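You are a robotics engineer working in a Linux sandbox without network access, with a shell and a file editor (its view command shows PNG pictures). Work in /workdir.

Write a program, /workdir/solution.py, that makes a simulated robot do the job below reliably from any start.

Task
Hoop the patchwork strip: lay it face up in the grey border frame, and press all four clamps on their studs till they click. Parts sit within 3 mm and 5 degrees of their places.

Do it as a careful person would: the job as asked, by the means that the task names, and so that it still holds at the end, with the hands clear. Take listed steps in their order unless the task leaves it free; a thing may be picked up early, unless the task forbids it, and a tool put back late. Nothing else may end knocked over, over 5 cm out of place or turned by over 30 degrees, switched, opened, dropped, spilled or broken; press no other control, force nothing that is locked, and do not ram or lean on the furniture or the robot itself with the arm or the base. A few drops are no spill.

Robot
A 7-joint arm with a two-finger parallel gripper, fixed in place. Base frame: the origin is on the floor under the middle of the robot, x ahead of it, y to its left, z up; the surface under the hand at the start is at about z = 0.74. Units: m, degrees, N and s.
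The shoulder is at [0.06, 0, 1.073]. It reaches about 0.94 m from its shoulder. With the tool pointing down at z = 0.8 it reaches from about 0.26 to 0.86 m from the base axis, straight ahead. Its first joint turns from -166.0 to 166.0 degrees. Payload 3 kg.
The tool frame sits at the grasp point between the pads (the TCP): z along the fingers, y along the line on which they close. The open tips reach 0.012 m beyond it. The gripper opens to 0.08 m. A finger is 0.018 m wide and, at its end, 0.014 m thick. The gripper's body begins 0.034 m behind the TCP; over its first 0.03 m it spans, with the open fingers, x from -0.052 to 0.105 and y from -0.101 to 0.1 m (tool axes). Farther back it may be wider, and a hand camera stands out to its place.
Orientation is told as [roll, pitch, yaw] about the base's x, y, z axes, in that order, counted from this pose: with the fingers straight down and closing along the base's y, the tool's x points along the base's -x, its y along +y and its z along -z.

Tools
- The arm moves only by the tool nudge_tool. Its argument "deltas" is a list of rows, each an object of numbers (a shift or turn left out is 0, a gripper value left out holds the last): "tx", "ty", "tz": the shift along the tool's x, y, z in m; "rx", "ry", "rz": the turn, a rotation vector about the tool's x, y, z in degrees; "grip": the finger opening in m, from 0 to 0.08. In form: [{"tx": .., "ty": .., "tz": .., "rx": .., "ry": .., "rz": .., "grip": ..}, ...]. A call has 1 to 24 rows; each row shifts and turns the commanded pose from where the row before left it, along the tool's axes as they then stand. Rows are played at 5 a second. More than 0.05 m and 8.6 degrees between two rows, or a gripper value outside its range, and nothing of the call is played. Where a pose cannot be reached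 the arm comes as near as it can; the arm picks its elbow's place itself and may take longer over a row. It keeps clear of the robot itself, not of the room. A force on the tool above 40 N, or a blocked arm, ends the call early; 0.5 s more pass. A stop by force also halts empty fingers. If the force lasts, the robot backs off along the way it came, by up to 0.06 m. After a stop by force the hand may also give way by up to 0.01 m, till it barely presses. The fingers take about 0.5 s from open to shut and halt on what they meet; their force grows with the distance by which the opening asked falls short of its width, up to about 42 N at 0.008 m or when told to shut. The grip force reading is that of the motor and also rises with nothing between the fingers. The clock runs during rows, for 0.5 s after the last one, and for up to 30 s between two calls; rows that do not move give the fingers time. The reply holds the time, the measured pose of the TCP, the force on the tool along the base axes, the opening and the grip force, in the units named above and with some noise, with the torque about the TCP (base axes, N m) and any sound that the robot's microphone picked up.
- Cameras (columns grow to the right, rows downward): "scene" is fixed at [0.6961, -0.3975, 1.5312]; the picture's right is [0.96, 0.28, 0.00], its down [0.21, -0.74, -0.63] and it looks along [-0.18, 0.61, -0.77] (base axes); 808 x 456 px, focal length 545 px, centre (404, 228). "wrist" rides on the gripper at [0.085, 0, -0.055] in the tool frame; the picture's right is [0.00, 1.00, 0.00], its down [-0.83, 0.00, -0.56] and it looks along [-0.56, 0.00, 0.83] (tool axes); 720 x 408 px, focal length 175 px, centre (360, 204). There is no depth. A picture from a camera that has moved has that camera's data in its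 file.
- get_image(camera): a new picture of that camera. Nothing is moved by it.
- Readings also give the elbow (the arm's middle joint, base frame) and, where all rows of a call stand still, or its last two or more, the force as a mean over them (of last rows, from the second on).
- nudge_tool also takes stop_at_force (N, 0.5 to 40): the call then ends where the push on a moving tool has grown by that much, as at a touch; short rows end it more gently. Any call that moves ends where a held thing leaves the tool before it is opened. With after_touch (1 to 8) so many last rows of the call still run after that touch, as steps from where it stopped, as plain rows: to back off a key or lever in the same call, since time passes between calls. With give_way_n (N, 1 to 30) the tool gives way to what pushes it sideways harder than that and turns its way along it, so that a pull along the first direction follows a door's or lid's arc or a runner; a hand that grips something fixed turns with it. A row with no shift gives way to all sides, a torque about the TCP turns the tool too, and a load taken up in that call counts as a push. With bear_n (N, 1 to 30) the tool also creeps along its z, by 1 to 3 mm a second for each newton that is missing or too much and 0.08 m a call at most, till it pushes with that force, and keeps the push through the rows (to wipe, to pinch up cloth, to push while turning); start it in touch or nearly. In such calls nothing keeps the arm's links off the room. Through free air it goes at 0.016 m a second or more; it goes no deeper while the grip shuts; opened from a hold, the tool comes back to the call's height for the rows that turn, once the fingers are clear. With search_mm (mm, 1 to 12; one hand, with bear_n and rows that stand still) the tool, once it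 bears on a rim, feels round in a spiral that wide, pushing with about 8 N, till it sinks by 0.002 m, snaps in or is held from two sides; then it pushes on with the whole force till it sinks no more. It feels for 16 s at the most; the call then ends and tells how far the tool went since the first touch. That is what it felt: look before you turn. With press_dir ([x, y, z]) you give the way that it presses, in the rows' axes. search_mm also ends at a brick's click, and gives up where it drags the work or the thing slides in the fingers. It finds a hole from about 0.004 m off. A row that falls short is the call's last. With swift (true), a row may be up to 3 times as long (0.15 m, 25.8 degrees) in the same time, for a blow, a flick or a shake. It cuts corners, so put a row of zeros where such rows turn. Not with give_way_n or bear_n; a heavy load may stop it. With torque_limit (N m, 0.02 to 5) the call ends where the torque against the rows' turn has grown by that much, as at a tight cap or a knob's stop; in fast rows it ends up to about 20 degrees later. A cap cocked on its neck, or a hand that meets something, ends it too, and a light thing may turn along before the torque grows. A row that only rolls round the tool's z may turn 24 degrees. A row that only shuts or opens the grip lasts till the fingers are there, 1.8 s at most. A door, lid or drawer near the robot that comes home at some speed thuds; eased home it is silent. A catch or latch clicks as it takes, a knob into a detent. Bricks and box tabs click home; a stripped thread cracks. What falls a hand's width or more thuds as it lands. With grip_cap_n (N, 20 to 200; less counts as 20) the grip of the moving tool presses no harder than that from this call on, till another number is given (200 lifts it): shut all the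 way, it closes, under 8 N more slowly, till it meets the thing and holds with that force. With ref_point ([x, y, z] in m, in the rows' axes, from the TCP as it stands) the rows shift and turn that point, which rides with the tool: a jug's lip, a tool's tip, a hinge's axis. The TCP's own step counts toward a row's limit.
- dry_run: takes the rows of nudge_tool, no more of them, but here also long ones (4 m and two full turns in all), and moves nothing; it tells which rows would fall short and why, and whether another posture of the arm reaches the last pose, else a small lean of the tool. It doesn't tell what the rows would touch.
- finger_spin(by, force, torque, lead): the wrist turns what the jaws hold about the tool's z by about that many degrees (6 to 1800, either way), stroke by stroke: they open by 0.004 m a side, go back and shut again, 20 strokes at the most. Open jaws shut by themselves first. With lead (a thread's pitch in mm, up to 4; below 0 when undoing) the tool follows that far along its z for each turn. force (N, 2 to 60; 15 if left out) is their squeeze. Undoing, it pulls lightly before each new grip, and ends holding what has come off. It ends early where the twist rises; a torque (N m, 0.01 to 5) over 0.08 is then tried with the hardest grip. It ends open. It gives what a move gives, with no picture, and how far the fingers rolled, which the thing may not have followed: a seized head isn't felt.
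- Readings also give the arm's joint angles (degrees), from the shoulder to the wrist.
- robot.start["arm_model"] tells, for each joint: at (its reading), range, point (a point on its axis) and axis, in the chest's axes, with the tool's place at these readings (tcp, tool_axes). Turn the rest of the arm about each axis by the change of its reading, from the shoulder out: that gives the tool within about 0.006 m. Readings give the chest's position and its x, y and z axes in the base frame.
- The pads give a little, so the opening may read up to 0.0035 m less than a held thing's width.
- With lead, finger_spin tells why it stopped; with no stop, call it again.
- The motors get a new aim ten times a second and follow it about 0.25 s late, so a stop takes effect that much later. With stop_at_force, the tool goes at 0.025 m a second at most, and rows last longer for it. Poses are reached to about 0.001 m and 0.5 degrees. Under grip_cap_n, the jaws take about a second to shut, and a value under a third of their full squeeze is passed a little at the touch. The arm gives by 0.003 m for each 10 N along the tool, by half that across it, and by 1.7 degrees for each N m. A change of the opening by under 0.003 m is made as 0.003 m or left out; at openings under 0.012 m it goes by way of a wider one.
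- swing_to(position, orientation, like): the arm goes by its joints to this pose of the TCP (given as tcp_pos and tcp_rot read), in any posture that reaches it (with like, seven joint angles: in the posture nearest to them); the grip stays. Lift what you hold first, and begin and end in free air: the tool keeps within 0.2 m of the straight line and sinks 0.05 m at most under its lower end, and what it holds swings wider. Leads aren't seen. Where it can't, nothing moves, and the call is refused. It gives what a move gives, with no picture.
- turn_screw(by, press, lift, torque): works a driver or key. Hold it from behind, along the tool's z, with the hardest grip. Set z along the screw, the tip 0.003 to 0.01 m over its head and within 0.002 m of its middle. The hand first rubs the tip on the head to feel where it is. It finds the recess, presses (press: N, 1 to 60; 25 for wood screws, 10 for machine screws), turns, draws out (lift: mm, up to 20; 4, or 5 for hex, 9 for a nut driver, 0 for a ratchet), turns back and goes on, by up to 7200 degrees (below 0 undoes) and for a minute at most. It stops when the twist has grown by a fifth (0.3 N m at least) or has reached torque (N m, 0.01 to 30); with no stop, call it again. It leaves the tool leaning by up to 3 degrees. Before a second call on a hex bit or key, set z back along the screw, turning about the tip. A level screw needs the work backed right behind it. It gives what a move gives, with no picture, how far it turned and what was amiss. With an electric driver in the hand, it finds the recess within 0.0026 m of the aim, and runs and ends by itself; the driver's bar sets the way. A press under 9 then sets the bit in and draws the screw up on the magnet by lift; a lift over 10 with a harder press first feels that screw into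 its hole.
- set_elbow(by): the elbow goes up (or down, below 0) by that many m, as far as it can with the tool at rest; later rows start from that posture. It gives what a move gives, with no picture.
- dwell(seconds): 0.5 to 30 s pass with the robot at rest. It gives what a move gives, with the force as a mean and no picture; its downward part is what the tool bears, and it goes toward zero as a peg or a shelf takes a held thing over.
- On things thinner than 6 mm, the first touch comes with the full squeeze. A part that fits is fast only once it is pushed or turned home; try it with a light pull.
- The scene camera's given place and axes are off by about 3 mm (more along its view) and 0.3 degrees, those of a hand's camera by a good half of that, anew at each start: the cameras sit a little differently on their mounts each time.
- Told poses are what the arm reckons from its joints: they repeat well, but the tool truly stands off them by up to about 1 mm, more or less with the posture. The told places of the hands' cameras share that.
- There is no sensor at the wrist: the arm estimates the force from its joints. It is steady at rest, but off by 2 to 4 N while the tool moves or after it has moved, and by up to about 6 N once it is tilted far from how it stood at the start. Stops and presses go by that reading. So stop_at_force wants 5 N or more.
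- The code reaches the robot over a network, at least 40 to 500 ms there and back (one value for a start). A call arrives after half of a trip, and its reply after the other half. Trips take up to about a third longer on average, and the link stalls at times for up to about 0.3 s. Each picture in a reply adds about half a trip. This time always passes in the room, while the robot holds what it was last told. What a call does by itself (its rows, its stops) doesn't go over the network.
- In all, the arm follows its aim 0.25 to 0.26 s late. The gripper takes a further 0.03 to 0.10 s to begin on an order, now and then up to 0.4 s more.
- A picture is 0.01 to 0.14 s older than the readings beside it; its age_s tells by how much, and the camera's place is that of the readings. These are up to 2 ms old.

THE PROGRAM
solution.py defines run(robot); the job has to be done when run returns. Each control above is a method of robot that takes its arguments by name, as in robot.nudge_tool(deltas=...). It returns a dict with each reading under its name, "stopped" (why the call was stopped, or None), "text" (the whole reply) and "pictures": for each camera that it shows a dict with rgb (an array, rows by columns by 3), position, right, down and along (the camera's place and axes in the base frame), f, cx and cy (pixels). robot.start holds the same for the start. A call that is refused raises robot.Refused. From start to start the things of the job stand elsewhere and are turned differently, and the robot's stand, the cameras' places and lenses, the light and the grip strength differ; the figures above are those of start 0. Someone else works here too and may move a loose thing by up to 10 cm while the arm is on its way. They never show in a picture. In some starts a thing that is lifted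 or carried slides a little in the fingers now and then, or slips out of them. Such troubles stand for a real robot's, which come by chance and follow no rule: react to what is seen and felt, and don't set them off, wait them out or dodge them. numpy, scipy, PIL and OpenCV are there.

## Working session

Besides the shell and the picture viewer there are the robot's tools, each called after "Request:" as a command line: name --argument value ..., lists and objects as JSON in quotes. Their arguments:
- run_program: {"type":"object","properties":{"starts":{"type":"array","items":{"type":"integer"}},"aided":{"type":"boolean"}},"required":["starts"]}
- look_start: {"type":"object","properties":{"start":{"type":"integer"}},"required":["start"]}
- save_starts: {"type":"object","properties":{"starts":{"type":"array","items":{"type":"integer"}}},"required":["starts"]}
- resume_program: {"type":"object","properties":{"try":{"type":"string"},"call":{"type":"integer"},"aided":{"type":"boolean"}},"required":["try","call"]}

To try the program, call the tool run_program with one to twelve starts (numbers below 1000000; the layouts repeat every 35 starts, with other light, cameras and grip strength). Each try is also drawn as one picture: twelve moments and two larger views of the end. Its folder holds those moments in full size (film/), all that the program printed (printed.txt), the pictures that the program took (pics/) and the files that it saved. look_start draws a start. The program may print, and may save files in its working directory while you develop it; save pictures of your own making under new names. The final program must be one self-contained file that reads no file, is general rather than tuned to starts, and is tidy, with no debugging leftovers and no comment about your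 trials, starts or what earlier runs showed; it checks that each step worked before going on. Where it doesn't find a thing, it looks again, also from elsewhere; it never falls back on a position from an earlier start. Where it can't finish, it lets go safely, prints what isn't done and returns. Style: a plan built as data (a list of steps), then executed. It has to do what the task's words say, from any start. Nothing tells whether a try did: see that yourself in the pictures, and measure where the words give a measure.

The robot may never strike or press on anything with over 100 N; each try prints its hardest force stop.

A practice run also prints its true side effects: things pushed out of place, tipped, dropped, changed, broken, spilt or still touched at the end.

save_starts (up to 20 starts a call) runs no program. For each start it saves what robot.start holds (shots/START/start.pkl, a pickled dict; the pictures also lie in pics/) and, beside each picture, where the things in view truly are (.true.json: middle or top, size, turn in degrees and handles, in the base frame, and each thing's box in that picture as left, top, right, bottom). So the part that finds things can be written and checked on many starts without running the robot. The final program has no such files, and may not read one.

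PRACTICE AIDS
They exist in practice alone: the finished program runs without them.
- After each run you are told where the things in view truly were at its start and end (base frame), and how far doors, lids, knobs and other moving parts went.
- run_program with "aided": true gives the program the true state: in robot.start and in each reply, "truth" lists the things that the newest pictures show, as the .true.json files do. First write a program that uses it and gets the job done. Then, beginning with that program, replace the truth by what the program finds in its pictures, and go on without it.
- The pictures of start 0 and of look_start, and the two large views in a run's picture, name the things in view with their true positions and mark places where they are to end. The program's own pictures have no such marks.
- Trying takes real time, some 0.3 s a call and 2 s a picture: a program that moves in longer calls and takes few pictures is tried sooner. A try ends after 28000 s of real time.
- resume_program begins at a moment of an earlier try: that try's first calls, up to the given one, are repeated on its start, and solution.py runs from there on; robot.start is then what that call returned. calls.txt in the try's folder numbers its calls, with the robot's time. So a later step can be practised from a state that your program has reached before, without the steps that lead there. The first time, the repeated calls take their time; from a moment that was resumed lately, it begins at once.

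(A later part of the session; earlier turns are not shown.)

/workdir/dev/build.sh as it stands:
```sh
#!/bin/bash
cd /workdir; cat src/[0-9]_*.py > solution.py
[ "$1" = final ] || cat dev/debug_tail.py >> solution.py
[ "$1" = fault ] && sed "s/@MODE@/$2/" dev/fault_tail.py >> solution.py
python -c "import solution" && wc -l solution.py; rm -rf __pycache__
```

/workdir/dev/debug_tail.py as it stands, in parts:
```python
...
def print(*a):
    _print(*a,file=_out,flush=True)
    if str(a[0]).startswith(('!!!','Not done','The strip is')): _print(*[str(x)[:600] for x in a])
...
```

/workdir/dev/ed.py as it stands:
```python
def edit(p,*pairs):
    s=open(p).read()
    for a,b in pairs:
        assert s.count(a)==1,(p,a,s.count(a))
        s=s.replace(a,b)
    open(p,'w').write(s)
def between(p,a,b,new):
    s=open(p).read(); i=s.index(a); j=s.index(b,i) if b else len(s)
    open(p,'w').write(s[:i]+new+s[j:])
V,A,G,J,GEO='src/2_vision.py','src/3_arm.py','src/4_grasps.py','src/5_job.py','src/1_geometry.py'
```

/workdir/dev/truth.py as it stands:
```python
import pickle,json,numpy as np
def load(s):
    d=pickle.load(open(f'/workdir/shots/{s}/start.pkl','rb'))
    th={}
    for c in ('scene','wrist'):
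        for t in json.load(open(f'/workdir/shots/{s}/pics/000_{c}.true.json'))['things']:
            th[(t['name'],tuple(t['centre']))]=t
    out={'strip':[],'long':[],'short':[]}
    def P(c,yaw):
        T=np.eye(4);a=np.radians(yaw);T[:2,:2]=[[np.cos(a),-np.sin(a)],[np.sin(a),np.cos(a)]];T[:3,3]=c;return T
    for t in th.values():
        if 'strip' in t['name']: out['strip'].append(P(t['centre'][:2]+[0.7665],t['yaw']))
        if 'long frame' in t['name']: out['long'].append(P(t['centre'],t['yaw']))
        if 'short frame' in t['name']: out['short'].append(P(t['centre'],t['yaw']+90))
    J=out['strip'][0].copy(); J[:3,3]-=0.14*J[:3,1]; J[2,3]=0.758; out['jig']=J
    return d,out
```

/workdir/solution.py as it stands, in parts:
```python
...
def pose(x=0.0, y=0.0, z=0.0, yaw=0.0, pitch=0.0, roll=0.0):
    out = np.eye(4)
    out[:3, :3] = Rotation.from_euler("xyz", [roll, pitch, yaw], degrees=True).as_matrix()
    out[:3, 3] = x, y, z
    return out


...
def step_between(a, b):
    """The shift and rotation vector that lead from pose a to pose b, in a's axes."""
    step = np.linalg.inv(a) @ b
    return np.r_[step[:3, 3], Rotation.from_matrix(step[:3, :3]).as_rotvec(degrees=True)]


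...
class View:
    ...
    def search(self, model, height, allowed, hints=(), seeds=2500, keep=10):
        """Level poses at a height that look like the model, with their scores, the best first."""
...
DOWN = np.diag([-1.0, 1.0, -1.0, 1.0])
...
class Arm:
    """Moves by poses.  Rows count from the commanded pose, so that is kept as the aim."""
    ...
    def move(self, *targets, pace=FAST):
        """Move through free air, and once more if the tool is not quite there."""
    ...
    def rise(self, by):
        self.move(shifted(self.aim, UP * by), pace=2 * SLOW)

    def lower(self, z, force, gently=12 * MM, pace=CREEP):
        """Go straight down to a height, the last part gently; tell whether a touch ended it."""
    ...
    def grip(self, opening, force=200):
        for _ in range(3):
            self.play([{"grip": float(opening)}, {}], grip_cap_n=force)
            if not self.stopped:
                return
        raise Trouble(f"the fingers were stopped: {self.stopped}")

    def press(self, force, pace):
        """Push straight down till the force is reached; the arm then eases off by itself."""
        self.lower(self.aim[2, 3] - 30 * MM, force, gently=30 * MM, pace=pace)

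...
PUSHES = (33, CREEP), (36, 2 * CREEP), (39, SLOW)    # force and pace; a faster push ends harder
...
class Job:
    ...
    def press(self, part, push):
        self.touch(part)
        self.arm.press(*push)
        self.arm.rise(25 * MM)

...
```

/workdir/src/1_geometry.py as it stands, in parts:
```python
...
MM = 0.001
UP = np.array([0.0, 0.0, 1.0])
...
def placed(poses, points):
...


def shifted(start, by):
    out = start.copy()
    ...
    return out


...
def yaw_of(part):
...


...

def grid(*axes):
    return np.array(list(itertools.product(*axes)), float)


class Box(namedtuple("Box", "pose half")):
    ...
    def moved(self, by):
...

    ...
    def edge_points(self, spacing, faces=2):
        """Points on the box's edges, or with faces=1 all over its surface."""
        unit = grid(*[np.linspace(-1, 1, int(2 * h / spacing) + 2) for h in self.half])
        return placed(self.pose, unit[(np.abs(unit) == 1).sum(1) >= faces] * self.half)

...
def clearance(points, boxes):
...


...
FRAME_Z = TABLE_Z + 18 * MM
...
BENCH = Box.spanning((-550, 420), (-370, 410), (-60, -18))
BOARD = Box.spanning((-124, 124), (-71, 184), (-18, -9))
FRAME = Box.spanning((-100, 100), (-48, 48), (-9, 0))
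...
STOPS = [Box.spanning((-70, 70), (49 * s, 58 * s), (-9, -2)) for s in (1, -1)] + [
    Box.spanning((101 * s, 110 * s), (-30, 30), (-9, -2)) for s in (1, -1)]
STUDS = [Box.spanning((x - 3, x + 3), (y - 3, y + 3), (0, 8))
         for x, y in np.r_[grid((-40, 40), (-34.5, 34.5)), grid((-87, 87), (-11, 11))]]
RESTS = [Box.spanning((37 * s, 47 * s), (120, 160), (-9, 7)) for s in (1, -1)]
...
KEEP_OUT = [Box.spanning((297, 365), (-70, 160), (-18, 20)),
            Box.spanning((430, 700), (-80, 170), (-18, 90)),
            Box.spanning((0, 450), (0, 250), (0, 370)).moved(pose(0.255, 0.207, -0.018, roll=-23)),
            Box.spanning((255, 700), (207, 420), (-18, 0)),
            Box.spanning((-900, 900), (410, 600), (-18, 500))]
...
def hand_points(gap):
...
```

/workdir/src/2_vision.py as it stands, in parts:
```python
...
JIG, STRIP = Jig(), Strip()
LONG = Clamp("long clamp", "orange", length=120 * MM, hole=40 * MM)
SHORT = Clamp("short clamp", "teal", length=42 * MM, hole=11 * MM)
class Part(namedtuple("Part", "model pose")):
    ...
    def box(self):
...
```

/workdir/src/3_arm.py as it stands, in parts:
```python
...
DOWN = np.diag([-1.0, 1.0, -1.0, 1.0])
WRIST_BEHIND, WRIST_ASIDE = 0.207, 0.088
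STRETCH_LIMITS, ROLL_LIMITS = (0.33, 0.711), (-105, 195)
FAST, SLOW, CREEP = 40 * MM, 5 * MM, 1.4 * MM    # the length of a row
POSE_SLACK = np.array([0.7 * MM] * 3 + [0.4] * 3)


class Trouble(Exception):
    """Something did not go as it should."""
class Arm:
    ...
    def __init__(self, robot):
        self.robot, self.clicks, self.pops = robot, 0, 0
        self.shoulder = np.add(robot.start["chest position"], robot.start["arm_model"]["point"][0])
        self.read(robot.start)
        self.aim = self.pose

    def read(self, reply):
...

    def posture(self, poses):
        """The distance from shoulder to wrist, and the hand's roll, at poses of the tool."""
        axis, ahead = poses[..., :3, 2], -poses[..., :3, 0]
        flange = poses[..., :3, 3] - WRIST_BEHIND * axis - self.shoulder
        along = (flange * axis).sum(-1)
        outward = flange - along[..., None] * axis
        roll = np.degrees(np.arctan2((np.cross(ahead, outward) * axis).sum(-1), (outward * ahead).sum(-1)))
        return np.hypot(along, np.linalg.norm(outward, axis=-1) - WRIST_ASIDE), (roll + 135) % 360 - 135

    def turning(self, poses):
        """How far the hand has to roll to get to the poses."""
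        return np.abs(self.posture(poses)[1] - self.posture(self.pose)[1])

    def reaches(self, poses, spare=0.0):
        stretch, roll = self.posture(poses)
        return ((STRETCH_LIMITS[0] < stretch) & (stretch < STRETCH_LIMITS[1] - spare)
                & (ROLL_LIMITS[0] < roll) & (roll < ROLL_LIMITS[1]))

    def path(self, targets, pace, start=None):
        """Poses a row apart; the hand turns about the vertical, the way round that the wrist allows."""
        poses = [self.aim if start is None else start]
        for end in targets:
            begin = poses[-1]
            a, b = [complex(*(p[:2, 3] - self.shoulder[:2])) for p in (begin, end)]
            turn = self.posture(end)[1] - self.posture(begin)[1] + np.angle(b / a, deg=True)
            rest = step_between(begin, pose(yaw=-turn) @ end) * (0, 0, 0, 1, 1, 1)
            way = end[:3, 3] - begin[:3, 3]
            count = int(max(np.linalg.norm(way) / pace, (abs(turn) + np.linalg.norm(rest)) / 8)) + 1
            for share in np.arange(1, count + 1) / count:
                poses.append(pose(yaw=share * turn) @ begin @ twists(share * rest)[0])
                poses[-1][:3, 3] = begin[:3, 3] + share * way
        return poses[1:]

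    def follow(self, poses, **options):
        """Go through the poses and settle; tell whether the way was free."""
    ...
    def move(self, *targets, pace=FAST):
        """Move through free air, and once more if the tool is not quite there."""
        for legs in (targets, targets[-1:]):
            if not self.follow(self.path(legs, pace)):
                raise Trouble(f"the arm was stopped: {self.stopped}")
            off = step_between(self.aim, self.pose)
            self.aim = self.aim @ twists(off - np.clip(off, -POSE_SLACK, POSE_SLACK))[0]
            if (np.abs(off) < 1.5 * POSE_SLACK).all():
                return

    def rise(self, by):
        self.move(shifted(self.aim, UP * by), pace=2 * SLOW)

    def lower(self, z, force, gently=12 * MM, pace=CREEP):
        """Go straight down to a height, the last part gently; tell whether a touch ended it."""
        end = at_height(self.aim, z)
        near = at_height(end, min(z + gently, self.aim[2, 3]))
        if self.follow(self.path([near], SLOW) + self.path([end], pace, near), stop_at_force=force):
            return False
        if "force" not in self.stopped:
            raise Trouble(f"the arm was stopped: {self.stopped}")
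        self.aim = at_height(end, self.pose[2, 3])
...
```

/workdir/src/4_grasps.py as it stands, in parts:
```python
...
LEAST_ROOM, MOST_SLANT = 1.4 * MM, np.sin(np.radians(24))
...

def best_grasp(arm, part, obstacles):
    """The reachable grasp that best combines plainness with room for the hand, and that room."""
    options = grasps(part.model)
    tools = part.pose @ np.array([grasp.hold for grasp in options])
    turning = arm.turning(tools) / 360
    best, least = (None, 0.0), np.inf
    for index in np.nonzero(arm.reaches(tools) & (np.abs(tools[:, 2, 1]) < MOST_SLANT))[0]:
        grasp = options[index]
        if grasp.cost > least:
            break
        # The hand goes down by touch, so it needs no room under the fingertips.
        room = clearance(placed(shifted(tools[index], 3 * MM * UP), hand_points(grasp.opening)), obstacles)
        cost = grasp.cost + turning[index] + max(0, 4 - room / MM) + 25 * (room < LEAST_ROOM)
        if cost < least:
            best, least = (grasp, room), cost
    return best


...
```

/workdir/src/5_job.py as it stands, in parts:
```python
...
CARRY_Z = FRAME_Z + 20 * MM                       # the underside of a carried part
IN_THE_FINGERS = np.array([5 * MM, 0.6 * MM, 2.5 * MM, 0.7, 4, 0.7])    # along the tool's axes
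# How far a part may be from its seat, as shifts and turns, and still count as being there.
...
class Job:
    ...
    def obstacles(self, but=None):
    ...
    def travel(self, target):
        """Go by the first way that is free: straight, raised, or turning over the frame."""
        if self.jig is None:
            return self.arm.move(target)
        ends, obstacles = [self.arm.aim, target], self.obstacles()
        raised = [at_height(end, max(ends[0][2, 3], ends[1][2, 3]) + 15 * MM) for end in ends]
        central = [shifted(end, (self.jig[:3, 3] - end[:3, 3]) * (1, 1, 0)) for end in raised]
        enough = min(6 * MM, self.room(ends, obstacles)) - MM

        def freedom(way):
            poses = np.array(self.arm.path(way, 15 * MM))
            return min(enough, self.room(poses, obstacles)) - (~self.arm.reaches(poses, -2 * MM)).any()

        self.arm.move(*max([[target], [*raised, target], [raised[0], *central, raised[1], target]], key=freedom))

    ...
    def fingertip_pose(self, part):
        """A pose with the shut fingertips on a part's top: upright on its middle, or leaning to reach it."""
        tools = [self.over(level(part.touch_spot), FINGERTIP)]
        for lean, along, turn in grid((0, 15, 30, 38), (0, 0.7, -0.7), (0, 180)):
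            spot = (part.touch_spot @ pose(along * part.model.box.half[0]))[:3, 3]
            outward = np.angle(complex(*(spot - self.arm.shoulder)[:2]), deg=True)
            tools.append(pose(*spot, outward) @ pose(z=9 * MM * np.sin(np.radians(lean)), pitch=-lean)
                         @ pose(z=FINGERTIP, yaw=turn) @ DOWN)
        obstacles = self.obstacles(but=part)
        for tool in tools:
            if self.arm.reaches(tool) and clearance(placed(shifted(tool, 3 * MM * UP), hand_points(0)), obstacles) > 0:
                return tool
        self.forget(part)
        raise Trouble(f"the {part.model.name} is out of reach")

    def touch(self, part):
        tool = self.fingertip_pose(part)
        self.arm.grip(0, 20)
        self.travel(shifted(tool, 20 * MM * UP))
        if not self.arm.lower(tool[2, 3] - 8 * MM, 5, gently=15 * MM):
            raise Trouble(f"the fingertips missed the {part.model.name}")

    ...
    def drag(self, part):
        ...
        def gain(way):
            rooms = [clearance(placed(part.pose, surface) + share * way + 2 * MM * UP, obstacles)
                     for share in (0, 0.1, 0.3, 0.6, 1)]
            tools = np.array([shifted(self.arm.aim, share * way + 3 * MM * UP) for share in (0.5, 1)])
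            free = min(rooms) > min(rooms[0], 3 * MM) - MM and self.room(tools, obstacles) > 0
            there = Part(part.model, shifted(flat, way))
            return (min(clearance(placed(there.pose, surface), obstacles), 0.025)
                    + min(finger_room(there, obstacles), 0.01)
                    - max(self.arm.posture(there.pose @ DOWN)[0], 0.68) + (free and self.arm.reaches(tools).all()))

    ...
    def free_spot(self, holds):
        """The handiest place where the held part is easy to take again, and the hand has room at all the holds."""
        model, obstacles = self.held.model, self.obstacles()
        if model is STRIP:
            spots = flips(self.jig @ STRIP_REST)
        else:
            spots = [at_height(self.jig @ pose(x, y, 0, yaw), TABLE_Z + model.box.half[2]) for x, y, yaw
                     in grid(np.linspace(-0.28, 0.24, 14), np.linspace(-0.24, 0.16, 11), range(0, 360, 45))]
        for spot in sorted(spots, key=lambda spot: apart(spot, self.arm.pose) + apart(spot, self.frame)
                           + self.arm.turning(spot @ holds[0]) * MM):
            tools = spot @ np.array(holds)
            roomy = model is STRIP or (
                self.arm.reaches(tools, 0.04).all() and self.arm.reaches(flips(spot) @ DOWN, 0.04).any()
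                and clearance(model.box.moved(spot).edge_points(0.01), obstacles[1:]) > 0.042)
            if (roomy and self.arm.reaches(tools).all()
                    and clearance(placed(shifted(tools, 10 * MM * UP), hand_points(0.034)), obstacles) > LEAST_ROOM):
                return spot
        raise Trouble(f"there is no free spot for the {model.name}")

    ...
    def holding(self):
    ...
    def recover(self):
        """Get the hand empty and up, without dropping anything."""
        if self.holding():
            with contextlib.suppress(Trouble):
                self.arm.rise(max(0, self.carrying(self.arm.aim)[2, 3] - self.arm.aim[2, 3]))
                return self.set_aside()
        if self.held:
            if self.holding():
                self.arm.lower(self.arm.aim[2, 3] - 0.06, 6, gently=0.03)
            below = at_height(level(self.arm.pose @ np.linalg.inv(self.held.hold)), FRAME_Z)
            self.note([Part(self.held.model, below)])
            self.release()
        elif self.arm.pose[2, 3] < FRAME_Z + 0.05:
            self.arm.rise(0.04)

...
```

```bash
cd /workdir && ls runs/022_start38; grep -n "39[1-6]\.[0-9]" runs/022_start38/calls.txt | cut -c1-300 | head; grep -h "passed its limit" runs/01[2-9]*/log.txt runs/02*/log.txt | sed -E 's/^[0-9.]+ ([^ ]+) n[0-9]+ (\[[0-9, ]+\])?.* g([0-9.]+)\/.*limit at ([0-9]+) N.*/\1 \2 \4/' | sort | awk '{k=$1" "$2; if($3~/]/)k=k" "$3; a[k]=a[k]" "$NF} END{for(k in a)print k":"a[k]}'; python - <<'E'
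import pickle
d=pickle.load(open('/workdir/shots/0/start.pkl','rb'))
print({k:v for k,v in d.items() if k not in('pictures','text')})
E
```

```text
calls.txt
film
film.png
log.txt
pics
printed.txt
solution.py
views.pkl
162:162 391.6 s nudge_tool
163:163 393.5 s nudge_tool
164:164 394.8 s nudge_tool
165:165 396.4 s nudge_tool
set_on_studs/feel_for_fit/bear/follow [12, 4]: 40
smooth/slide/bear/follow [7, 18]: 40 40
lay/approach/drag/follow [20]: 40 40 40 40 40 40 40 40 40 40 40 40 40 40 40 40 40 40 40 40 40 40 40
set_on_studs/press/lower/follow [33]: 40
press/press/lower/follow [36]: 41 41 41 41 41 41 42 42
lay/release/grip [200]: 40
lay/push_in/follow [8]: 40
clamp/bring/pick/grip [200]: 40
press/press/lower/follow [39]: 40 43 45 45 45 46 46 46 46 46 46 46 47 47 47 48 48 48 48 48 48 48 48 49 50 51
press/touch/lower/follow [5]: 82
press/press/lower/follow [33]: 40 59
lay/smooth/follow 44: 44
draw_in/slide/bear/follow [7, 18]: 40
{'stopped': None, 'time_s': 0.0, 'tcp_pos': [0.4539, 0.0318, 1.0284], 'tcp_rot': [0.0, 0.0, -0.1], 'ft_force': [0.0, 0.0, 0.0], 'moment': [0.0, 0.0, 0.0], 'finger_gap': 0.0799, 'finger_force': 0.0, 'joint angles': [4.1, -23.7, 0.5, 149.9, 0.3, 53.9, 4.5], 'elbow': [0.0079, -0.0029, 1.3951], 'chest position': [-0.0002, -0.0001, 1.0731], 'chest axes': [[1.0, 0.0, 0.0], [0.0, 1.0, 0.0], [0.0, 0.0, 1.0]], 'arm_model': {'at': [4.11, -23.73, 0.51, 149.88, 0.29, 53.88, 4.45], 'range': [[-164.0, 164.0], [-99.0, 99.0], [-164.0, 164.0], [6.0, 174.0], [-164.0, 164.0], [-33.0, 179.0], [-209.0, 119.0]], 'point': [[0.06, 0.0, 0.0], [0.06, 0.0, 0.0], [-0.0669, -0.0091, 0.2893], [0.0084, -0.003, 0.3225], [0.3661, 0.0251, 0.1626], [0.3661, 0.0251, 0.1626], [0.4538, 0.0319, 0.0556]], 'axis': [[0.0, 0.0, 1.0], [-0.0716, 0.9974, 0.0], [-0.4015, -0.0288, 0.9154], [-0.0797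, 0.9968, -0.0036], [0.8051, 0.0623, -0.5898], [-0.0767, 0.9971, 0.0006], [-0.0005, 0.0005, -1.0]], 'slides': [False, False, False, False, False, False, False], 'tcp': [0.4537, 0.0319, -0.0444], 'tool_axes': [[-1.0, 0.001, 0.0005], [0.001, 1.0, 0.0005], [-0.0005, 0.0005, -1.0]]}}
```

```bash
cd /workdir && f=runs/022_start40/log.txt; awk '$1>88 && $1<132 {p=1} /^13[2-9]\./{exit} p' $f | grep -v 'search [ls]' | grep -v judged | cut -c1-200 | tail -12;  grep -B14 "^!!!!! 405" $f | cut -c1-200; sed -n '/^89[0-9]\./,/^911/p' runs/022_start36/log.txt | cut -c1-220
```

```text
116.2 bring/put_down/release/grip n2 [200] [0.4038, 0.2548, 0.8582] [1.5, -42.6, -46.0] e[0.0, -1.2, 0.0]/0.3 F[-1.4, 0.9, 2.0] g0.0301/0.0 
118.6 release/rise/move/follow n7  [0.4037, 0.2545, 0.9028] [1.5, -42.6, -46.0] e[-0.1, -1.5, -0.4]/0.3 F[-1.1, 0.5, 0.8] g0.0301/0.0 
119.8 release/rise/move/follow n3  [0.4037, 0.2545, 0.9028] [1.5, -42.6, -46.0] e[-0.1, -1.5, -0.4]/0.3 F[-1.1, 0.6, 0.8] g0.0301/0.0 
122.9 hover/travel/move/follow n22  [0.4069, 0.254, 0.9055] [1.0, -42.6, 18.0] e[-4.8, 0.4, -3.1]/88.6 F[-0.9, -2.1, -0.4] g0.0301/0.1 
123.8 hover/travel/move/follow n19  [0.4068, 0.2538, 0.9066] [1.0, -42.6, 18.5] e[-11.1, 1.8, -6.3]/154.1 F[-0.7, -2.2, -0.5] g0.0301/0.0 
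124.8 hover/travel/move/follow n22  [0.4068, 0.2538, 0.9078] [0.9, -42.1, 19.5] e[-8.2, 1.2, -3.3]/145.1 F[-1.2, -1.9, -1.0] g0.0301/0.1 
125.7 hover/travel/move/follow n11  [0.4065, 0.2545, 0.9084] [0.9, -42.1, 20.4] e[-11.4, 2.5, -4.5]/155.9 F[-1.1, -1.3, -1.2] g0.0301/0.1 
126.7 bring/take/hover/grip n2 [200] [0.4065, 0.2544, 0.9083] [1.0, -42.1, 20.4] e[-1.2, -0.3, -0.2]/0.7 F[-1.1, -1.5, -1.0] g0.026/0.0 
131.5 take/pick/lower/follow n21 [8] [0.4049, 0.2559, 0.8856] [-0.5, -40.1, 20.3] e[-2.8, 1.2, 27.7]/2.2 F[0.0, -1.4, 0.6] g0.026/0.1 
!!!!! 131.5 the fingers met something on the way to the long clamp on its side
press on the far long clamp: the fingers met something on the way to the long clamp on its side
   grasp c0.0 room6.0 off0 z3.0 lean0 sl0 w22/34 stretch 0.588
369.9 pick/rise/move/follow n6  [0.454, 0.2063, 0.7974] [0.3, 47.8, -44.3] e[0.0, 0.1, 0.6]/0.5 F[-0.2, 2.1, -0.8] g0.0211/39.0 
   pic35 turn_over/take/pick/measure_held long clamp (412.6,247.4,784.5) y-44.9 t0.6 sup 1.00 moved [0.0, 0.2, -1.0, 0.0, 0.7, -0.4]
375.4 put_down/travel/move/follow n22  [0.6143, 0.0886, 0.9113] [0.7, -36.8, -44.6] e[1.0, 1.1, 0.1]/0.5 F[-1.9, 0.5, 0.5] g0.0211/39.2 
381.0 put_down/travel/move/follow n11  [0.4033, 0.2567, 0.8966] [-0.2, -42.9, -44.3] e[-0.2, 0.0, 0.4]/0.5 F[-1.3, 0.7, 1.1] g0.0211/39.0 
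384.9 turn_over/put_down/lower/follow n17 [6] [0.4038, 0.257, 0.8575] [-0.2, -42.9, -44.3] e[0.3, 0.3, 2.3]/0.5 F[-1.7, 1.0, 0.8] g0.0211/39.6 TOUCH16
386.6 turn_over/put_down/release/grip n2 [200] [0.4038, 0.257, 0.8575] [-0.2, -42.9, -44.3] e[0.3, 0.3, 0.0]/0.5 F[-1.8, 1.0, 0.7] g0.0301/0.1 
388.7 release/rise/move/follow n7  [0.4045, 0.2567, 0.9021] [-0.2, -42.9, -44.2] e[1.0, 0.0, -0.4]/0.6 F[-2.5, 0.9, 0.7] g0.0301/0.1 
394.4 hover/travel/move/follow n22  [0.6149, 0.0894, 0.9284] [-0.3, -42.4, 45.9] e[1.6, 1.9, 0.5]/0.6 F[-1.5, -1.6, -0.4] g0.0301/0.1 
396.0 hover/travel/move/follow n24  [0.6135, 0.0906, 0.9276] [-1.2, -42.6, 64.2] e[192.8, -148.7, 14.7]/71.7 F[-0.8, -0.8, -1.1] g0.0301/0.0 
396.8 hover/travel/move/follow n11  [0.6051, 0.0973, 0.9252] [-1.6, -42.8, 66.9] e[184.4, -142.0, 12.3]/69.3 F[-0.7, -1.0, -1.0] g0.0301/0.1 
397.9 turn_over/take/hover/grip n2 [200] [0.6051, 0.0973, 0.9251] [-1.5, -42.8, 66.9] e[1.2, -0.2, -0.0]/0.5 F[-0.6, -0.9, -1.0] g0.0341/0.2 
403.4 take/pick/lower/follow n24 [8] [0.6052, 0.0979, 0.8586] [-1.5, -42.8, 66.9] e[1.3, 0.4, 0.7]/0.5 F[-0.6, -0.8, 0.0] g0.0341/0.1 
404.6 turn_over/take/pick/grip n2 [60] [0.6052, 0.0979, 0.8586] [-1.5, -42.8, 66.9] e[1.3, 0.4, 0.7]/0.5 F[-0.6, -0.9, -0.1] g0.0/29.8 
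405.8 turn_over/take/pick/grip n2 [200] [0.6052, 0.0979, 0.8586] [-1.5, -42.8, 66.9] e[1.3, 0.4, 0.7]/0.5 F[-0.6, -0.9, 0.0] g0.0341/0.1 
!!!!! 405.8 the fingers did not close on the long clamp
891.0 inspect/travel/move/follow n3  [0.6146, 0.199, 0.8289] [-0.2, -0.2, -178.8] e[0.3, 0.7, -0.9]/0.3 F[0.6, -0.4, 0.2] g0.03/0.0 
   pic55 clamp/inspect short clamp (613.9,198.4,763.1) y1.4 t0.9 sup 0.94 moved [-0.4, 0.2, -1.7, -0.9, 0.1, 0.2]
   pic55 clamp/inspect/measure_frame frame (612.4,284.3,757.5) y-88.4 t0.1 sup 0.74 moved [1.2, -1.4, -0.5, 0.0, -0.1, 1.7]
   INSPECT short clamp [-0.94, 1.13, -1.4, -0.89, 0.13, -0.19]
894.1 clamp/press/touch/grip n2 [20] [0.6147, 0.199, 0.8289] [-0.2, -0.2, -178.8] e[0.4, 0.7, -0.7]/0.3 F[0.5, -0.5, 0.2] g0.0/18.9 
895.7 touch/travel/move/follow n3  [0.6147, 0.2004, 0.8018] [-0.2, -0.2, -178.8] e[0.7, 0.5, -0.3]/0.4 F[1.4, -0.2, 0.7] g0.0/18.9 
898.2 press/touch/lower/follow n16 [5] [0.6144, 0.2002, 0.7842] [-0.1, -0.2, -178.8] e[0.4, 0.3, 10.1]/0.3 F[1.1, -1.4, 1.4] g0.0/19.0 TOUCH8
901.5 press/press/lower/follow n22 [33] [0.6147, 0.2001, 0.7841] [0.0, 0.0, -178.6] e[0.7, 0.2, 28.5]/0.0 F[0.3, -1.1, 3.3] g0.0/18.7 TOUCH12
903.4 press/rise/move/follow n5  [0.6138, 0.2004, 0.8081] [0.0, 0.0, -178.5] e[-0.2, 0.5, -1.0]/0.1 F[1.2, -0.5, -0.1] g0.0/19.7 
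904.9 inspect/travel/move/follow n3  [0.6147, 0.1974, 0.8289] [0.0, 0.0, -178.5] e[-0.1, 0.1, -0.6]/0.1 F[1.4, 0.0, 0.8] g0.0/19.0 
   pic56 clamp/inspect short clamp (613.9,198.4,763.1) y1.6 t1.7 sup 0.92 moved [-0.9, 1.1, -1.4, -1.7, -0.2, 0.0]
   pic56 clamp/inspect/measure_frame frame (612.2,284.3,757.4) y-88.5 t0.1 sup 0.83 moved [1.2, -1.7, -0.6, 0.0, -0.0, 1.6]
   INSPECT short clamp [-0.55, 1.1, -1.29, -1.7, -0.17, 0.09]
906.9 clamp/press/touch/grip n2 [20] [0.6148, 0.1975, 0.8288] [0.0, 0.0, -178.5] e[-0.0, 0.2, -0.7]/0.1 F[1.4, 0.1, 0.8] g0.0/18.8 
908.4 touch/travel/move/follow n3  [0.6144, 0.2013, 0.8019] [0.0, 0.0, -178.6] e[0.9, 0.0, -0.2]/0.2 F[1.4, -1.4, 1.5] g0.0/19.2 
911.0 press/touch/lower/follow n16 [5] [0.6124, 0.2027, 0.7843] [-0.1, -0.3, -178.5] e[-1.3, 1.4, 10.2]/0.3 F[2.5, 0.0, 1.0] g0.0/0.0 stopped in row 9: the force on the tool passed its limit at 82 N (the readings are fro
```

```bash
cd /workdir && grep -E " 90[3-9]\.[0-9] s" runs/022_start36/calls.txt; cat src/[0-9]_*.py > solution.py && cat >> solution.py <<'E'

def run(robot):
    arm=Arm(robot); print(robot.start['joint angles'], robot.start['tcp_pos'])
    t=pose(yaw=0)@arm.pose
    rows=[dict(zip(("tx","ty","tz","rx","ry","rz"),step_between(t,pose(*t[:3,3])@pose(yaw=8)@np.linalg.inv(pose(*t[:3,3]))@t).tolist()))]*10
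    r=robot.nudge_tool(deltas=rows); print(r['text'][:900]); print(r['stopped'],[k for k in r])
    r=robot.nudge_tool(deltas=[{'tz':-0.02}]*3); print(r['joint angles'],r['tcp_pos'],r['tcp_rot'])
    r=robot.swing_to(position=[0.454,0.03,1.03],orientation=[0,0,0],like=[4.1,-23.7,0.5,149.9,0.3,53.9,4.5]); print(r['text'][:900])
E
```

```text
369 903.4 s nudge_tool
370 904.9 s nudge_tool
371 905.2 s get_image
372 906.9 s nudge_tool
373 908.4 s nudge_tool
```

Request:
resume_program --try "022_start38" --call 162

```text
start 38: the program ran to its end; ended at 400 s after 3 calls; force stops 2, the hardest at 48 N; side effects: none; picture: runs/023_start38/film.png
truly, at the start (base frame, m): patchwork strip middle [0.753, 0.087, 0.766], turned -90.0 degrees; long frame clamp middle [0.784, 0.306, 0.747], turned 167.0 degrees; long frame clamp middle [0.584, -0.108, 0.747], turned 69.0 degrees; short frame clamp middle [0.603, 0.225, 0.747], turned 93.0 degrees; short frame clamp middle [0.695, -0.099, 0.747], turned 70.0 degrees; border frame middle [0.613, 0.087, 0.758], turned -90.0 degrees
truly, at the end (base frame, m): patchwork strip middle [0.613, 0.088, 0.756], turned -90.0 degrees; long frame clamp middle [0.784, 0.306, 0.747], turned 167.0 degrees; long frame clamp middle [0.453, 0.286, 0.8], turned 135.0 degrees; short frame clamp middle [0.603, 0.225, 0.747], turned 93.0 degrees; short frame clamp middle [0.695, -0.099, 0.747], turned 70.0 degrees; border frame middle [0.614, 0.088, 0.758], turned -90.0 degrees; thumb nut middle [0.58, -0.243, 0.762], turned -90.0 degrees; number ring middle [0.632, -0.243, 0.76], turned -90.0 degrees; tension spring middle [0.684, -0.243, 0.766], turned -90.0 degrees; parts board middle [0.658, -0.243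, 0.752], turned 0.0 degrees
[-13.7, 24.5, 3.3, 123.3, -97.9, -32.6, 51.6] [0.6119, 0.0862, 0.9284]
time_s: 393.5
tcp_pos: [0.6119, 0.0861, 0.9279]
tcp_rot: [-0.4, -42.6, 63.1]
ft_force: [1.4, -1.7, -0.6]
moment: [0.17, 0.21, 0.17]
finger_gap: 0.03
finger_force: 0.0
joint angles: [-45.9, 43.9, 48.3, 101.8, -162.7, -32.9, 92.6]
elbow: [0.2841, -0.1428, 1.2632]
out of reach, approached as far as the arm can: row 3 (row 3: joint 5, 6 at its end (1 is at the shoulder); short by 0.001 m and 6.0 degrees)
joints allow a turn about the tool's z of: [30.0, -300.0]
chest position: [0.0001, 0.0, 1.073]
chest axes: [[1.0, -0.0001, 0.0], [0.0001, 1.0, 0.0], [0.0, 0.0, 1.0]]
stops so far: 2, the hardest at 48 N
None ['stopped', 'text', 'time_s', 'tcp_pos', 'tcp_rot', 'ft_force', 'moment', 'finger_gap', 'finger_force', 'joint angles', 'elbow', 'out of reach, approached as far as the arm can', "joints allow a turn about the tool's z of", 'chest position', 'chest axes', 'stops so far', 'pictures']
[-47.3, 42.2, 48.8, 103.1, -162.1, -33.2, 92.0] [0.607, 0.081, 0.9354] [-1.0, -42.3, 63.5]
time_s: 399.7
tcp_pos: [0.4542, 0.0298, 1.0302]
tcp_rot: [0.0, -0.1, 0.1]
ft_force: [1.9, -0.6, -0.4]
moment: [0.03, 0.27, 0.15]
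finger_gap: 0.03
finger_force: 0.1
joint angles: [4.0, -23.9, 0.3, 149.8, 0.2, 54.0, 4.1]
elbow: [0.0081, -0.003, 1.3948]
chest position: [0.0001, 0.0, 1.073]
chest axes: [[1.0, 0.0, 0.0], [0.0, 1.0, 0.0], [0.0, 0.0, 1.0]]
stops so far: 2, the hardest at 48 N
```

```bash
cd /workdir && cat src/[0-9]_*.py > solution.py && cat >> solution.py <<'E'

def run(robot):
    arm=Arm(robot); rng=np.random.default_rng(0)
    for gap in (0,0.004,0.008,0,0.004,0.008):
        out=[]
        for i in range(14):
            arm.grip(gap,20)
            arm.move(pose(0.6143+rng.normal()*.0007,0.2005+rng.normal()*.0012,0.792,-178.8)@DOWN)
            for a in (lambda: arm.lower(0.774,5,gently=0.03),lambda: arm.press(*PUSHES[i%2])):
                a(); m=re.search(r'limit at (\d+)',arm.stopped or ''); out.append(m.group(1) if m else '.')
            arm.rise(0.008)
        print(gap,arm.gap,' '.join(out))
E
```

```text
(no output)
```

Request:
resume_program --try "022_start36" --call 372

```text
start 36: the program ran to its end; ended at 1808 s after 476 calls; force stops 21, the hardest at 46 N; side effects: none; picture: runs/024_start36/film.png
truly, at the start (base frame, m): patchwork strip middle [0.753, 0.287, 0.766], turned -90.0 degrees; long frame clamp middle [0.828, 0.287, 0.747], turned 82.0 degrees; long frame clamp middle [0.68, 0.088, 0.747], turned -107.0 degrees; short frame clamp middle [0.388, 0.324, 0.747], turned 147.0 degrees; short frame clamp middle [0.767, 0.071, 0.747], turned 42.0 degrees
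truly, at the end (base frame, m): patchwork strip middle [0.613, 0.287, 0.756], turned -90.0 degrees; long frame clamp middle [0.579, 0.287, 0.765], turned -89.0 degrees; long frame clamp middle [0.647, 0.288, 0.765], turned -89.0 degrees; short frame clamp middle [0.612, 0.374, 0.765], turned 90.0 degrees; short frame clamp middle [0.614, 0.201, 0.765], turned 91.0 degrees; border frame middle [0.613, 0.287, 0.758], turned -89.0 degrees; number ring middle [0.632, -0.043, 0.76], turned -90.0 degrees; thumb nut middle [0.58, -0.043, 0.762], turned -90.0 degrees; parts board middle [0.658, -0.043, 0.752], turned 0.0 degrees; tension spring middle [0.684, -0.043, 0.766], turned -90.0 degrees; spring cup middle [0.736, -0.043, 0.76], turned -90.0 degrees
0 0.0 . . . . . . . 43 . . . 41 . . . 43 . . . . . . . 43 . . . 41
0.004 0.0042 . . . 43 . . . . . . . . . . . . . . . . . . . 43 . . . .
0.008 0.008 . . . 41 . . . . . . . 43 . . . . . . . . . . . 43 . . . .
0 0.0 . . . . . . . 43 . . . 43 . . . . . . . 43 . . . 40 . . . 41
0.004 0.0042 . . . . . . . . . . . 40 . . . 41 . . . . . . . . . . . .
0.008 0.008 . . . 43 . . . . . . . 41 . . . . . . . . . . . 40 . . . .
```

```bash
cd /workdir && cat > /tmp/e2.py <<'E'
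exec(open('dev/ed.py').read())
edit(A,('''WRIST_BEHIND, WRIST_ASIDE = 0.207, 0.088
STRETCH_LIMITS, ROLL_LIMITS = (0.33, 0.711), (-105, 195)
''','''UPPER_ARM, FOREARM, FOREARM_CRANK, WRIST_BEHIND, WRIST_ASIDE = 0.327, 0.393, 12, 0.207, 0.088
STRETCH_LIMITS, ROLL_LIMITS, LEAST_BEND = (0.33, 0.711), (-105, 195), 3
'''),
('''POSE_SLACK = np.array([0.7 * MM] * 3 + [0.4] * 3)
''','''POSE_SLACK = np.array([0.7 * MM] * 3 + [0.4] * 3)
# The distance from shoulder to wrist, the hand's roll, and how much steeper than the forearm the hand points down.
Posture = namedtuple("Posture", "stretch roll bend")
'''),
('self.robot, self.clicks, self.pops = robot, 0, 0','self.robot, self.clicks, self.pops, self.stuck = robot, 0, 0, False'))
between(A,'    def posture(self, poses):','    def path(','''    def posture(self, poses):
        axis, ahead = poses[..., :3, 2], -poses[..., :3, 0]
        flange = poses[..., :3, 3] - WRIST_BEHIND * axis - self.shoulder
        outward = unit(flange - dot(flange, axis)[..., None] * axis)
        roll = np.degrees(np.arctan2(dot(np.cross(ahead, outward), axis), dot(outward, ahead)))
        wrist = flange - WRIST_ASIDE * outward
        stretch = np.linalg.norm(wrist, axis=-1)
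        corner = np.arccos(np.clip((FOREARM ** 2 + stretch ** 2 - UPPER_ARM ** 2) / (2 * FOREARM * stretch), -1, 1))
        slope = np.arctan2(axis[..., 2], dot(axis[..., :2], unit(wrist[..., :2])))
        bend = np.degrees(np.arcsin(wrist[..., 2] / stretch) - corner - slope) - FOREARM_CRANK
        return Posture(stretch, (roll + 135) % 360 - 135, bend)

    def turning(self, poses):
        """How far the hand has to roll to get to the poses."""
        return np.abs(self.posture(poses).roll - self.posture(self.pose).roll)

    def reaches(self, poses, spare=0.0):
        stretch, roll, bend = self.posture(poses)
        return ((STRETCH_LIMITS[0] < stretch) & (stretch < STRETCH_LIMITS[1] - spare)
                & (ROLL_LIMITS[0] < roll) & (roll < ROLL_LIMITS[1]) & (bend > LEAST_BEND))

''')
edit(A,('self.posture(end)[1] - self.posture(begin)[1]','self.posture(end).roll - self.posture(begin).roll'),
('''            if (np.abs(off) < 1.5 * POSE_SLACK).all():
                return
''','''            if (np.abs(off) < 1.5 * POSE_SLACK).all():
                return
        if (np.abs(off) > 20 * POSE_SLACK).any():
            self.stuck = True
            raise Trouble("the arm did not get there")

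    def unfold(self):
        """Swing back into the posture of the start."""
        start = self.robot.start
        self.follow(self.path([shifted(self.aim, 0.1 * UP)], FAST))
        self.read(self.robot.swing_to(position=start["tcp_pos"], orientation=start["tcp_rot"],
                                      like=start["joint angles"]))
        self.aim, self.stuck = self.pose, False
'''))
edit(GEO,('''def grid(*axes):''','''def dot(a, b):
    return (a * b).sum(-1)


def unit(vectors):
    return vectors / np.linalg.norm(vectors, axis=-1, keepdims=True)


def grid(*axes):'''),
('''        unit = grid(*[np.linspace(-1, 1, int(2 * h / spacing) + 2) for h in self.half])
        return placed(self.pose, unit[(np.abs(unit) == 1).sum(1) >= faces] * self.half)''',
'''        cube = grid(*[np.linspace(-1, 1, int(2 * h / spacing) + 2) for h in self.half])
        return placed(self.pose, cube[(np.abs(cube) == 1).sum(1) >= faces] * self.half)'''))
edit(J,('self.arm.posture(there.pose @ DOWN)[0]','self.arm.posture(there.pose @ DOWN).stretch'),
('''        """Go by the first way that is free: straight, raised, or turning over the frame."""''',
'''        """Go by the first way that is free: straight, raised, or turning upright over the frame."""'''),
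('''        central = [shifted(end, (self.jig[:3, 3] - end[:3, 3]) * (1, 1, 0)) for end in raised]
''','''        middle = (*self.jig[:2, 3], max(raised[0][2, 3], FRAME_Z + 0.12))
        central = [pose(*middle, yaw_of(end @ DOWN)) @ DOWN for end in ends]
'''),
('''        self.arm.move(*max([[target], [*raised, target], [raised[0], *central, raised[1], target]], key=freedom))''',
'''        self.arm.move(*max([[target], [*raised, target], [raised[0], *central, raised[1], target]], key=freedom))'''),
('''            if self.arm.reaches(tool) and clearance(placed(shifted(tool, 3 * MM * UP), hand_points(0)), obstacles) > 0:
                return tool''','''            if self.arm.reaches(tool) and hand_room(tool, NARROW, obstacles) > 0:
                return tool'''),
('''        self.arm.grip(0, 20)
        self.travel(shifted(tool, 20 * MM * UP))''','''        self.arm.grip(NARROW)
        self.travel(shifted(tool, 20 * MM * UP))'''),
('''            if (roomy and self.arm.reaches(tools).all()
                    and clearance(placed(shifted(tools, 10 * MM * UP), hand_points(0.034)), obstacles) > LEAST_ROOM):
''','''            if roomy and self.arm.reaches(tools).all() and hand_room(shifted(tools, 7 * MM * UP), 0.034, obstacles) > 0:
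'''),
('''A pose with the shut fingertips''','''A pose with both fingertips'''),
('''IN_THE_FINGERS = ''','''NARROW = 4 * MM                                   # the opening for work with the fingertips
IN_THE_FINGERS = '''),
('''        """Get the hand empty and up, without dropping anything."""
        if self.holding():''','''        """Get the hand empty and up, without dropping anything."""
        if self.arm.stuck:
            self.arm.unfold()
        if self.holding():'''))
edit(G,('''        # The hand goes down by touch, so it needs no room under the fingertips.
        room = clearance(placed(shifted(tools[index], 3 * MM * UP), hand_points(grasp.opening)), obstacles)
''','''        room = hand_room(tools[index], grasp.opening, obstacles)
'''),('''def best_grasp(''','''def hand_room(tools, opening, obstacles):
    """The hand's least distance from the obstacles.  It goes down by touch, so it needs no room below."""
    return clearance(placed(shifted(tools, 3 * MM * UP), hand_points(opening)), obstacles)


def best_grasp('''))
E
python /tmp/e2.py && sed -n '/def recover/,/---- the steps/p' src/5_job.py && cat > dev/t6.py <<'E'
exec(open('/workdir/dev/lib.py').read())
from truth import load
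class R: pass
for s in range(35):
    d,o=load(s); r=R(); r.start=d; arm=Arm(r); J=o['jig']
    parts=[Part(m,T) for m,k in((STRIP,'strip'),(LONG,'long'),(SHORT,'short')) for T in o[k]]
    out=''; t=time.time()
    for p in parts:
        m,T=p
        obs=[b.moved(J) for b in [BENCH,BOARD,FRAME,*STOPS,*STUDS,*RESTS,*KEEP_OUT]]+[q.box for q in parts if q is not p and q.model is not STRIP]
        g,room=best_grasp(arm,p,obs)
        if g is None: out+=f' | {m.name[:5]} NONE r={np.hypot(T[0,3]-.06,T[1,3]):.3f}'; continue
        if g.cost<.1 and room>.004: continue
        e=Rotation.from_matrix((g.hold@DOWN)[:3,:3]).as_euler('xyz',degrees=True); tip=placed(g.hold,np.array([[0,0,.012]]))[0]*1e3
        out+=f' | {m.name[:5]} room{room*1e3:.1f} off{tip[0]+tip[1]:.0f} z{tip[2]+m.box.half[2]*1e3:.0f} lean{e[1]:.0f} sl{e[0]:.0f} w{g.width*1e3:.0f} b{arm.posture(T@g.hold).bend:.0f}'
    print(s,np.round(J[:2,3],2),out)
print(arm.posture(arm.pose),d['joint angles'])
E
python dev/t6.py
```

```text
    def recover(self):
        """Get the hand empty and up, without dropping anything."""
        if self.arm.stuck:
            self.arm.unfold()
        if self.holding():
            with contextlib.suppress(Trouble):
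                self.arm.rise(max(0, self.carrying(self.arm.aim)[2, 3] - self.arm.aim[2, 3]))
                return self.set_aside()
        if self.held:
            if self.holding():
                self.arm.lower(self.arm.aim[2, 3] - 0.06, 6, gently=0.03)
            below = at_height(level(self.arm.pose @ np.linalg.inv(self.held.hold)), FRAME_Z)
            self.note([Part(self.held.model, below)])
            self.release()
        elif self.arm.pose[2, 3] < FRAME_Z + 0.05:
            self.arm.rise(0.04)

    # ---- the steps
0 [0.61 0.19]  | long  room6.0 off0 z5 lean-10 sl0 w22 b54 | short room6.0 off14 z3 lean0 sl0 w22 b59
1 [0.61 0.29]  | long  room2.0 off6 z8 lean-10 sl-6 w22 b49
2 [0.66 0.29]  | strip room17.5 off14 z-1 lean0 sl0 w55 b62 | long  room6.0 off0 z6 lean-20 sl0 w22 b41
3 [0.61 0.09]  | short room2.8 off0 z3 lean0 sl0 w42 b26
4 [0.61 0.34]  | long  room6.0 off42 z8 lean-30 sl0 w22 b35
5 [0.61 0.09]  | short room6.0 off0 z5 lean-10 sl0 w42 b44
6 [0.61 0.29]  | long  room3.4 off0 z6 lean0 sl11 w22 b47 | short room6.0 off0 z5 lean-10 sl0 w22 b51
7 [0.61 0.19]  | long  room6.0 off-42 z6 lean-20 sl0 w22 b44 | long  room5.0 off14 z3 lean0 sl0 w22 b11 | short room2.9 off14 z3 lean0 sl0 w22 b59
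8 [0.61 0.29] 
9 [0.61 0.19]  | long  room6.0 off-6 z8 lean-10 sl6 w22 b50
10 [0.61 0.19]  | long  room4.7 off0 z3 lean0 sl0 w22 b44 | long  room6.0 off6 z5 lean-10 sl0 w22 b47 | short room3.2 off14 z3 lean0 sl0 w22 b25
11 [ 0.28 -0.58]  | long  room6.0 off0 z5 lean-10 sl0 w22 b44
12 [0.61 0.39]  | strip room17.5 off6 z-1 lean0 sl0 w55 b61 | long  room6.0 off-14 z8 lean-30 sl0 w22 b28
13 [0.66 0.29]  | strip room17.5 off14 z-1 lean0 sl0 w55 b62
14 [0.61 0.09]  | short room4.4 off6 z3 lean0 sl0 w22 b37
15 [0.66 0.24]  | short room6.0 off14 z3 lean0 sl0 w22 b60
16 [0.61 0.29]  | long  room6.0 off6 z6 lean20 sl0 w22 b20 | short room6.0 off0 z5 lean-10 sl0 w42 b48
17 [0.61 0.19]  | long  room6.0 off0 z6 lean20 sl0 w22 b17 | short room2.5 off14 z3 lean0 sl0 w22 b60
18 [ 0.61 -0.11]  | short room6.0 off-6 z3 lean0 sl0 w22 b13 | short room6.0 off0 z3 lean0 sl0 w42 b36
19 [0.61 0.34]  | long  room2.5 off52 z12 lean-20 sl0 w22 b42
20 [0.61 0.39]  | strip room17.5 off6 z-1 lean0 sl0 w55 b61 | short room6.0 off0 z5 lean-10 sl0 w22 b44
21 [0.61 0.19]  | short room6.0 off0 z3 lean0 sl0 w42 b58
22 [ 0.61 -0.01]  | long  room3.8 off-52 z9 lean-20 sl11 w22 b42
23 [ 0.61 -0.11] 
24 [0.66 0.29]  | strip room17.5 off14 z-1 lean0 sl0 w55 b62 | short room5.2 off0 z7 lean0 sl6 w42 b20
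25 [0.66 0.29]  | strip room17.5 off14 z-1 lean0 sl0 w55 b62 | short room6.0 off6 z6 lean-20 sl0 w22 b36
26 [0.61 0.09]  | long  room3.3 off0 z3 lean0 sl0 w22 b10
27 [0.61 0.19]  | short room6.0 off0 z3 lean0 sl0 w42 b23
28 [0.61 0.09]  | long  room5.0 off28 z3 lean0 sl0 w22 b16
29 [0.61 0.19]  | short room3.6 off-6 z3 lean0 sl0 w22 b20
30 [0.61 0.19]  | long  room4.3 off-52 z3 lean0 sl0 w22 b38
31 [0.61 0.09]  | long  room5.9 off0 z6 lean0 sl6 w22 b48 | short room5.9 off0 z5 lean-10 sl0 w42 b43
32 [0.61 0.09] 
33 [0.61 0.09]  | short room6.0 off0 z6 lean-20 sl0 w22 b33 | short room3.6 off0 z3 lean0 sl0 w22 b35
34 [0.61 0.29]  | long  room3.7 off14 z3 lean0 sl0 w22 b28 | short room6.0 off0 z8 lean-30 sl0 w42 b26 | short room2.5 off0 z9 lean0 sl0 w22 b58
Posture(stretch=np.float64(0.42883653187900117), roll=np.float64(-76.00804841987377), bend=np.float64(57.82289319191594)) [75.4, -12.0, 0.7, 134.3, 0.2, 57.8, 75.9]
```

```bash
cd /workdir && dev/build.sh fault flip
```

```text
1479 solution.py
```

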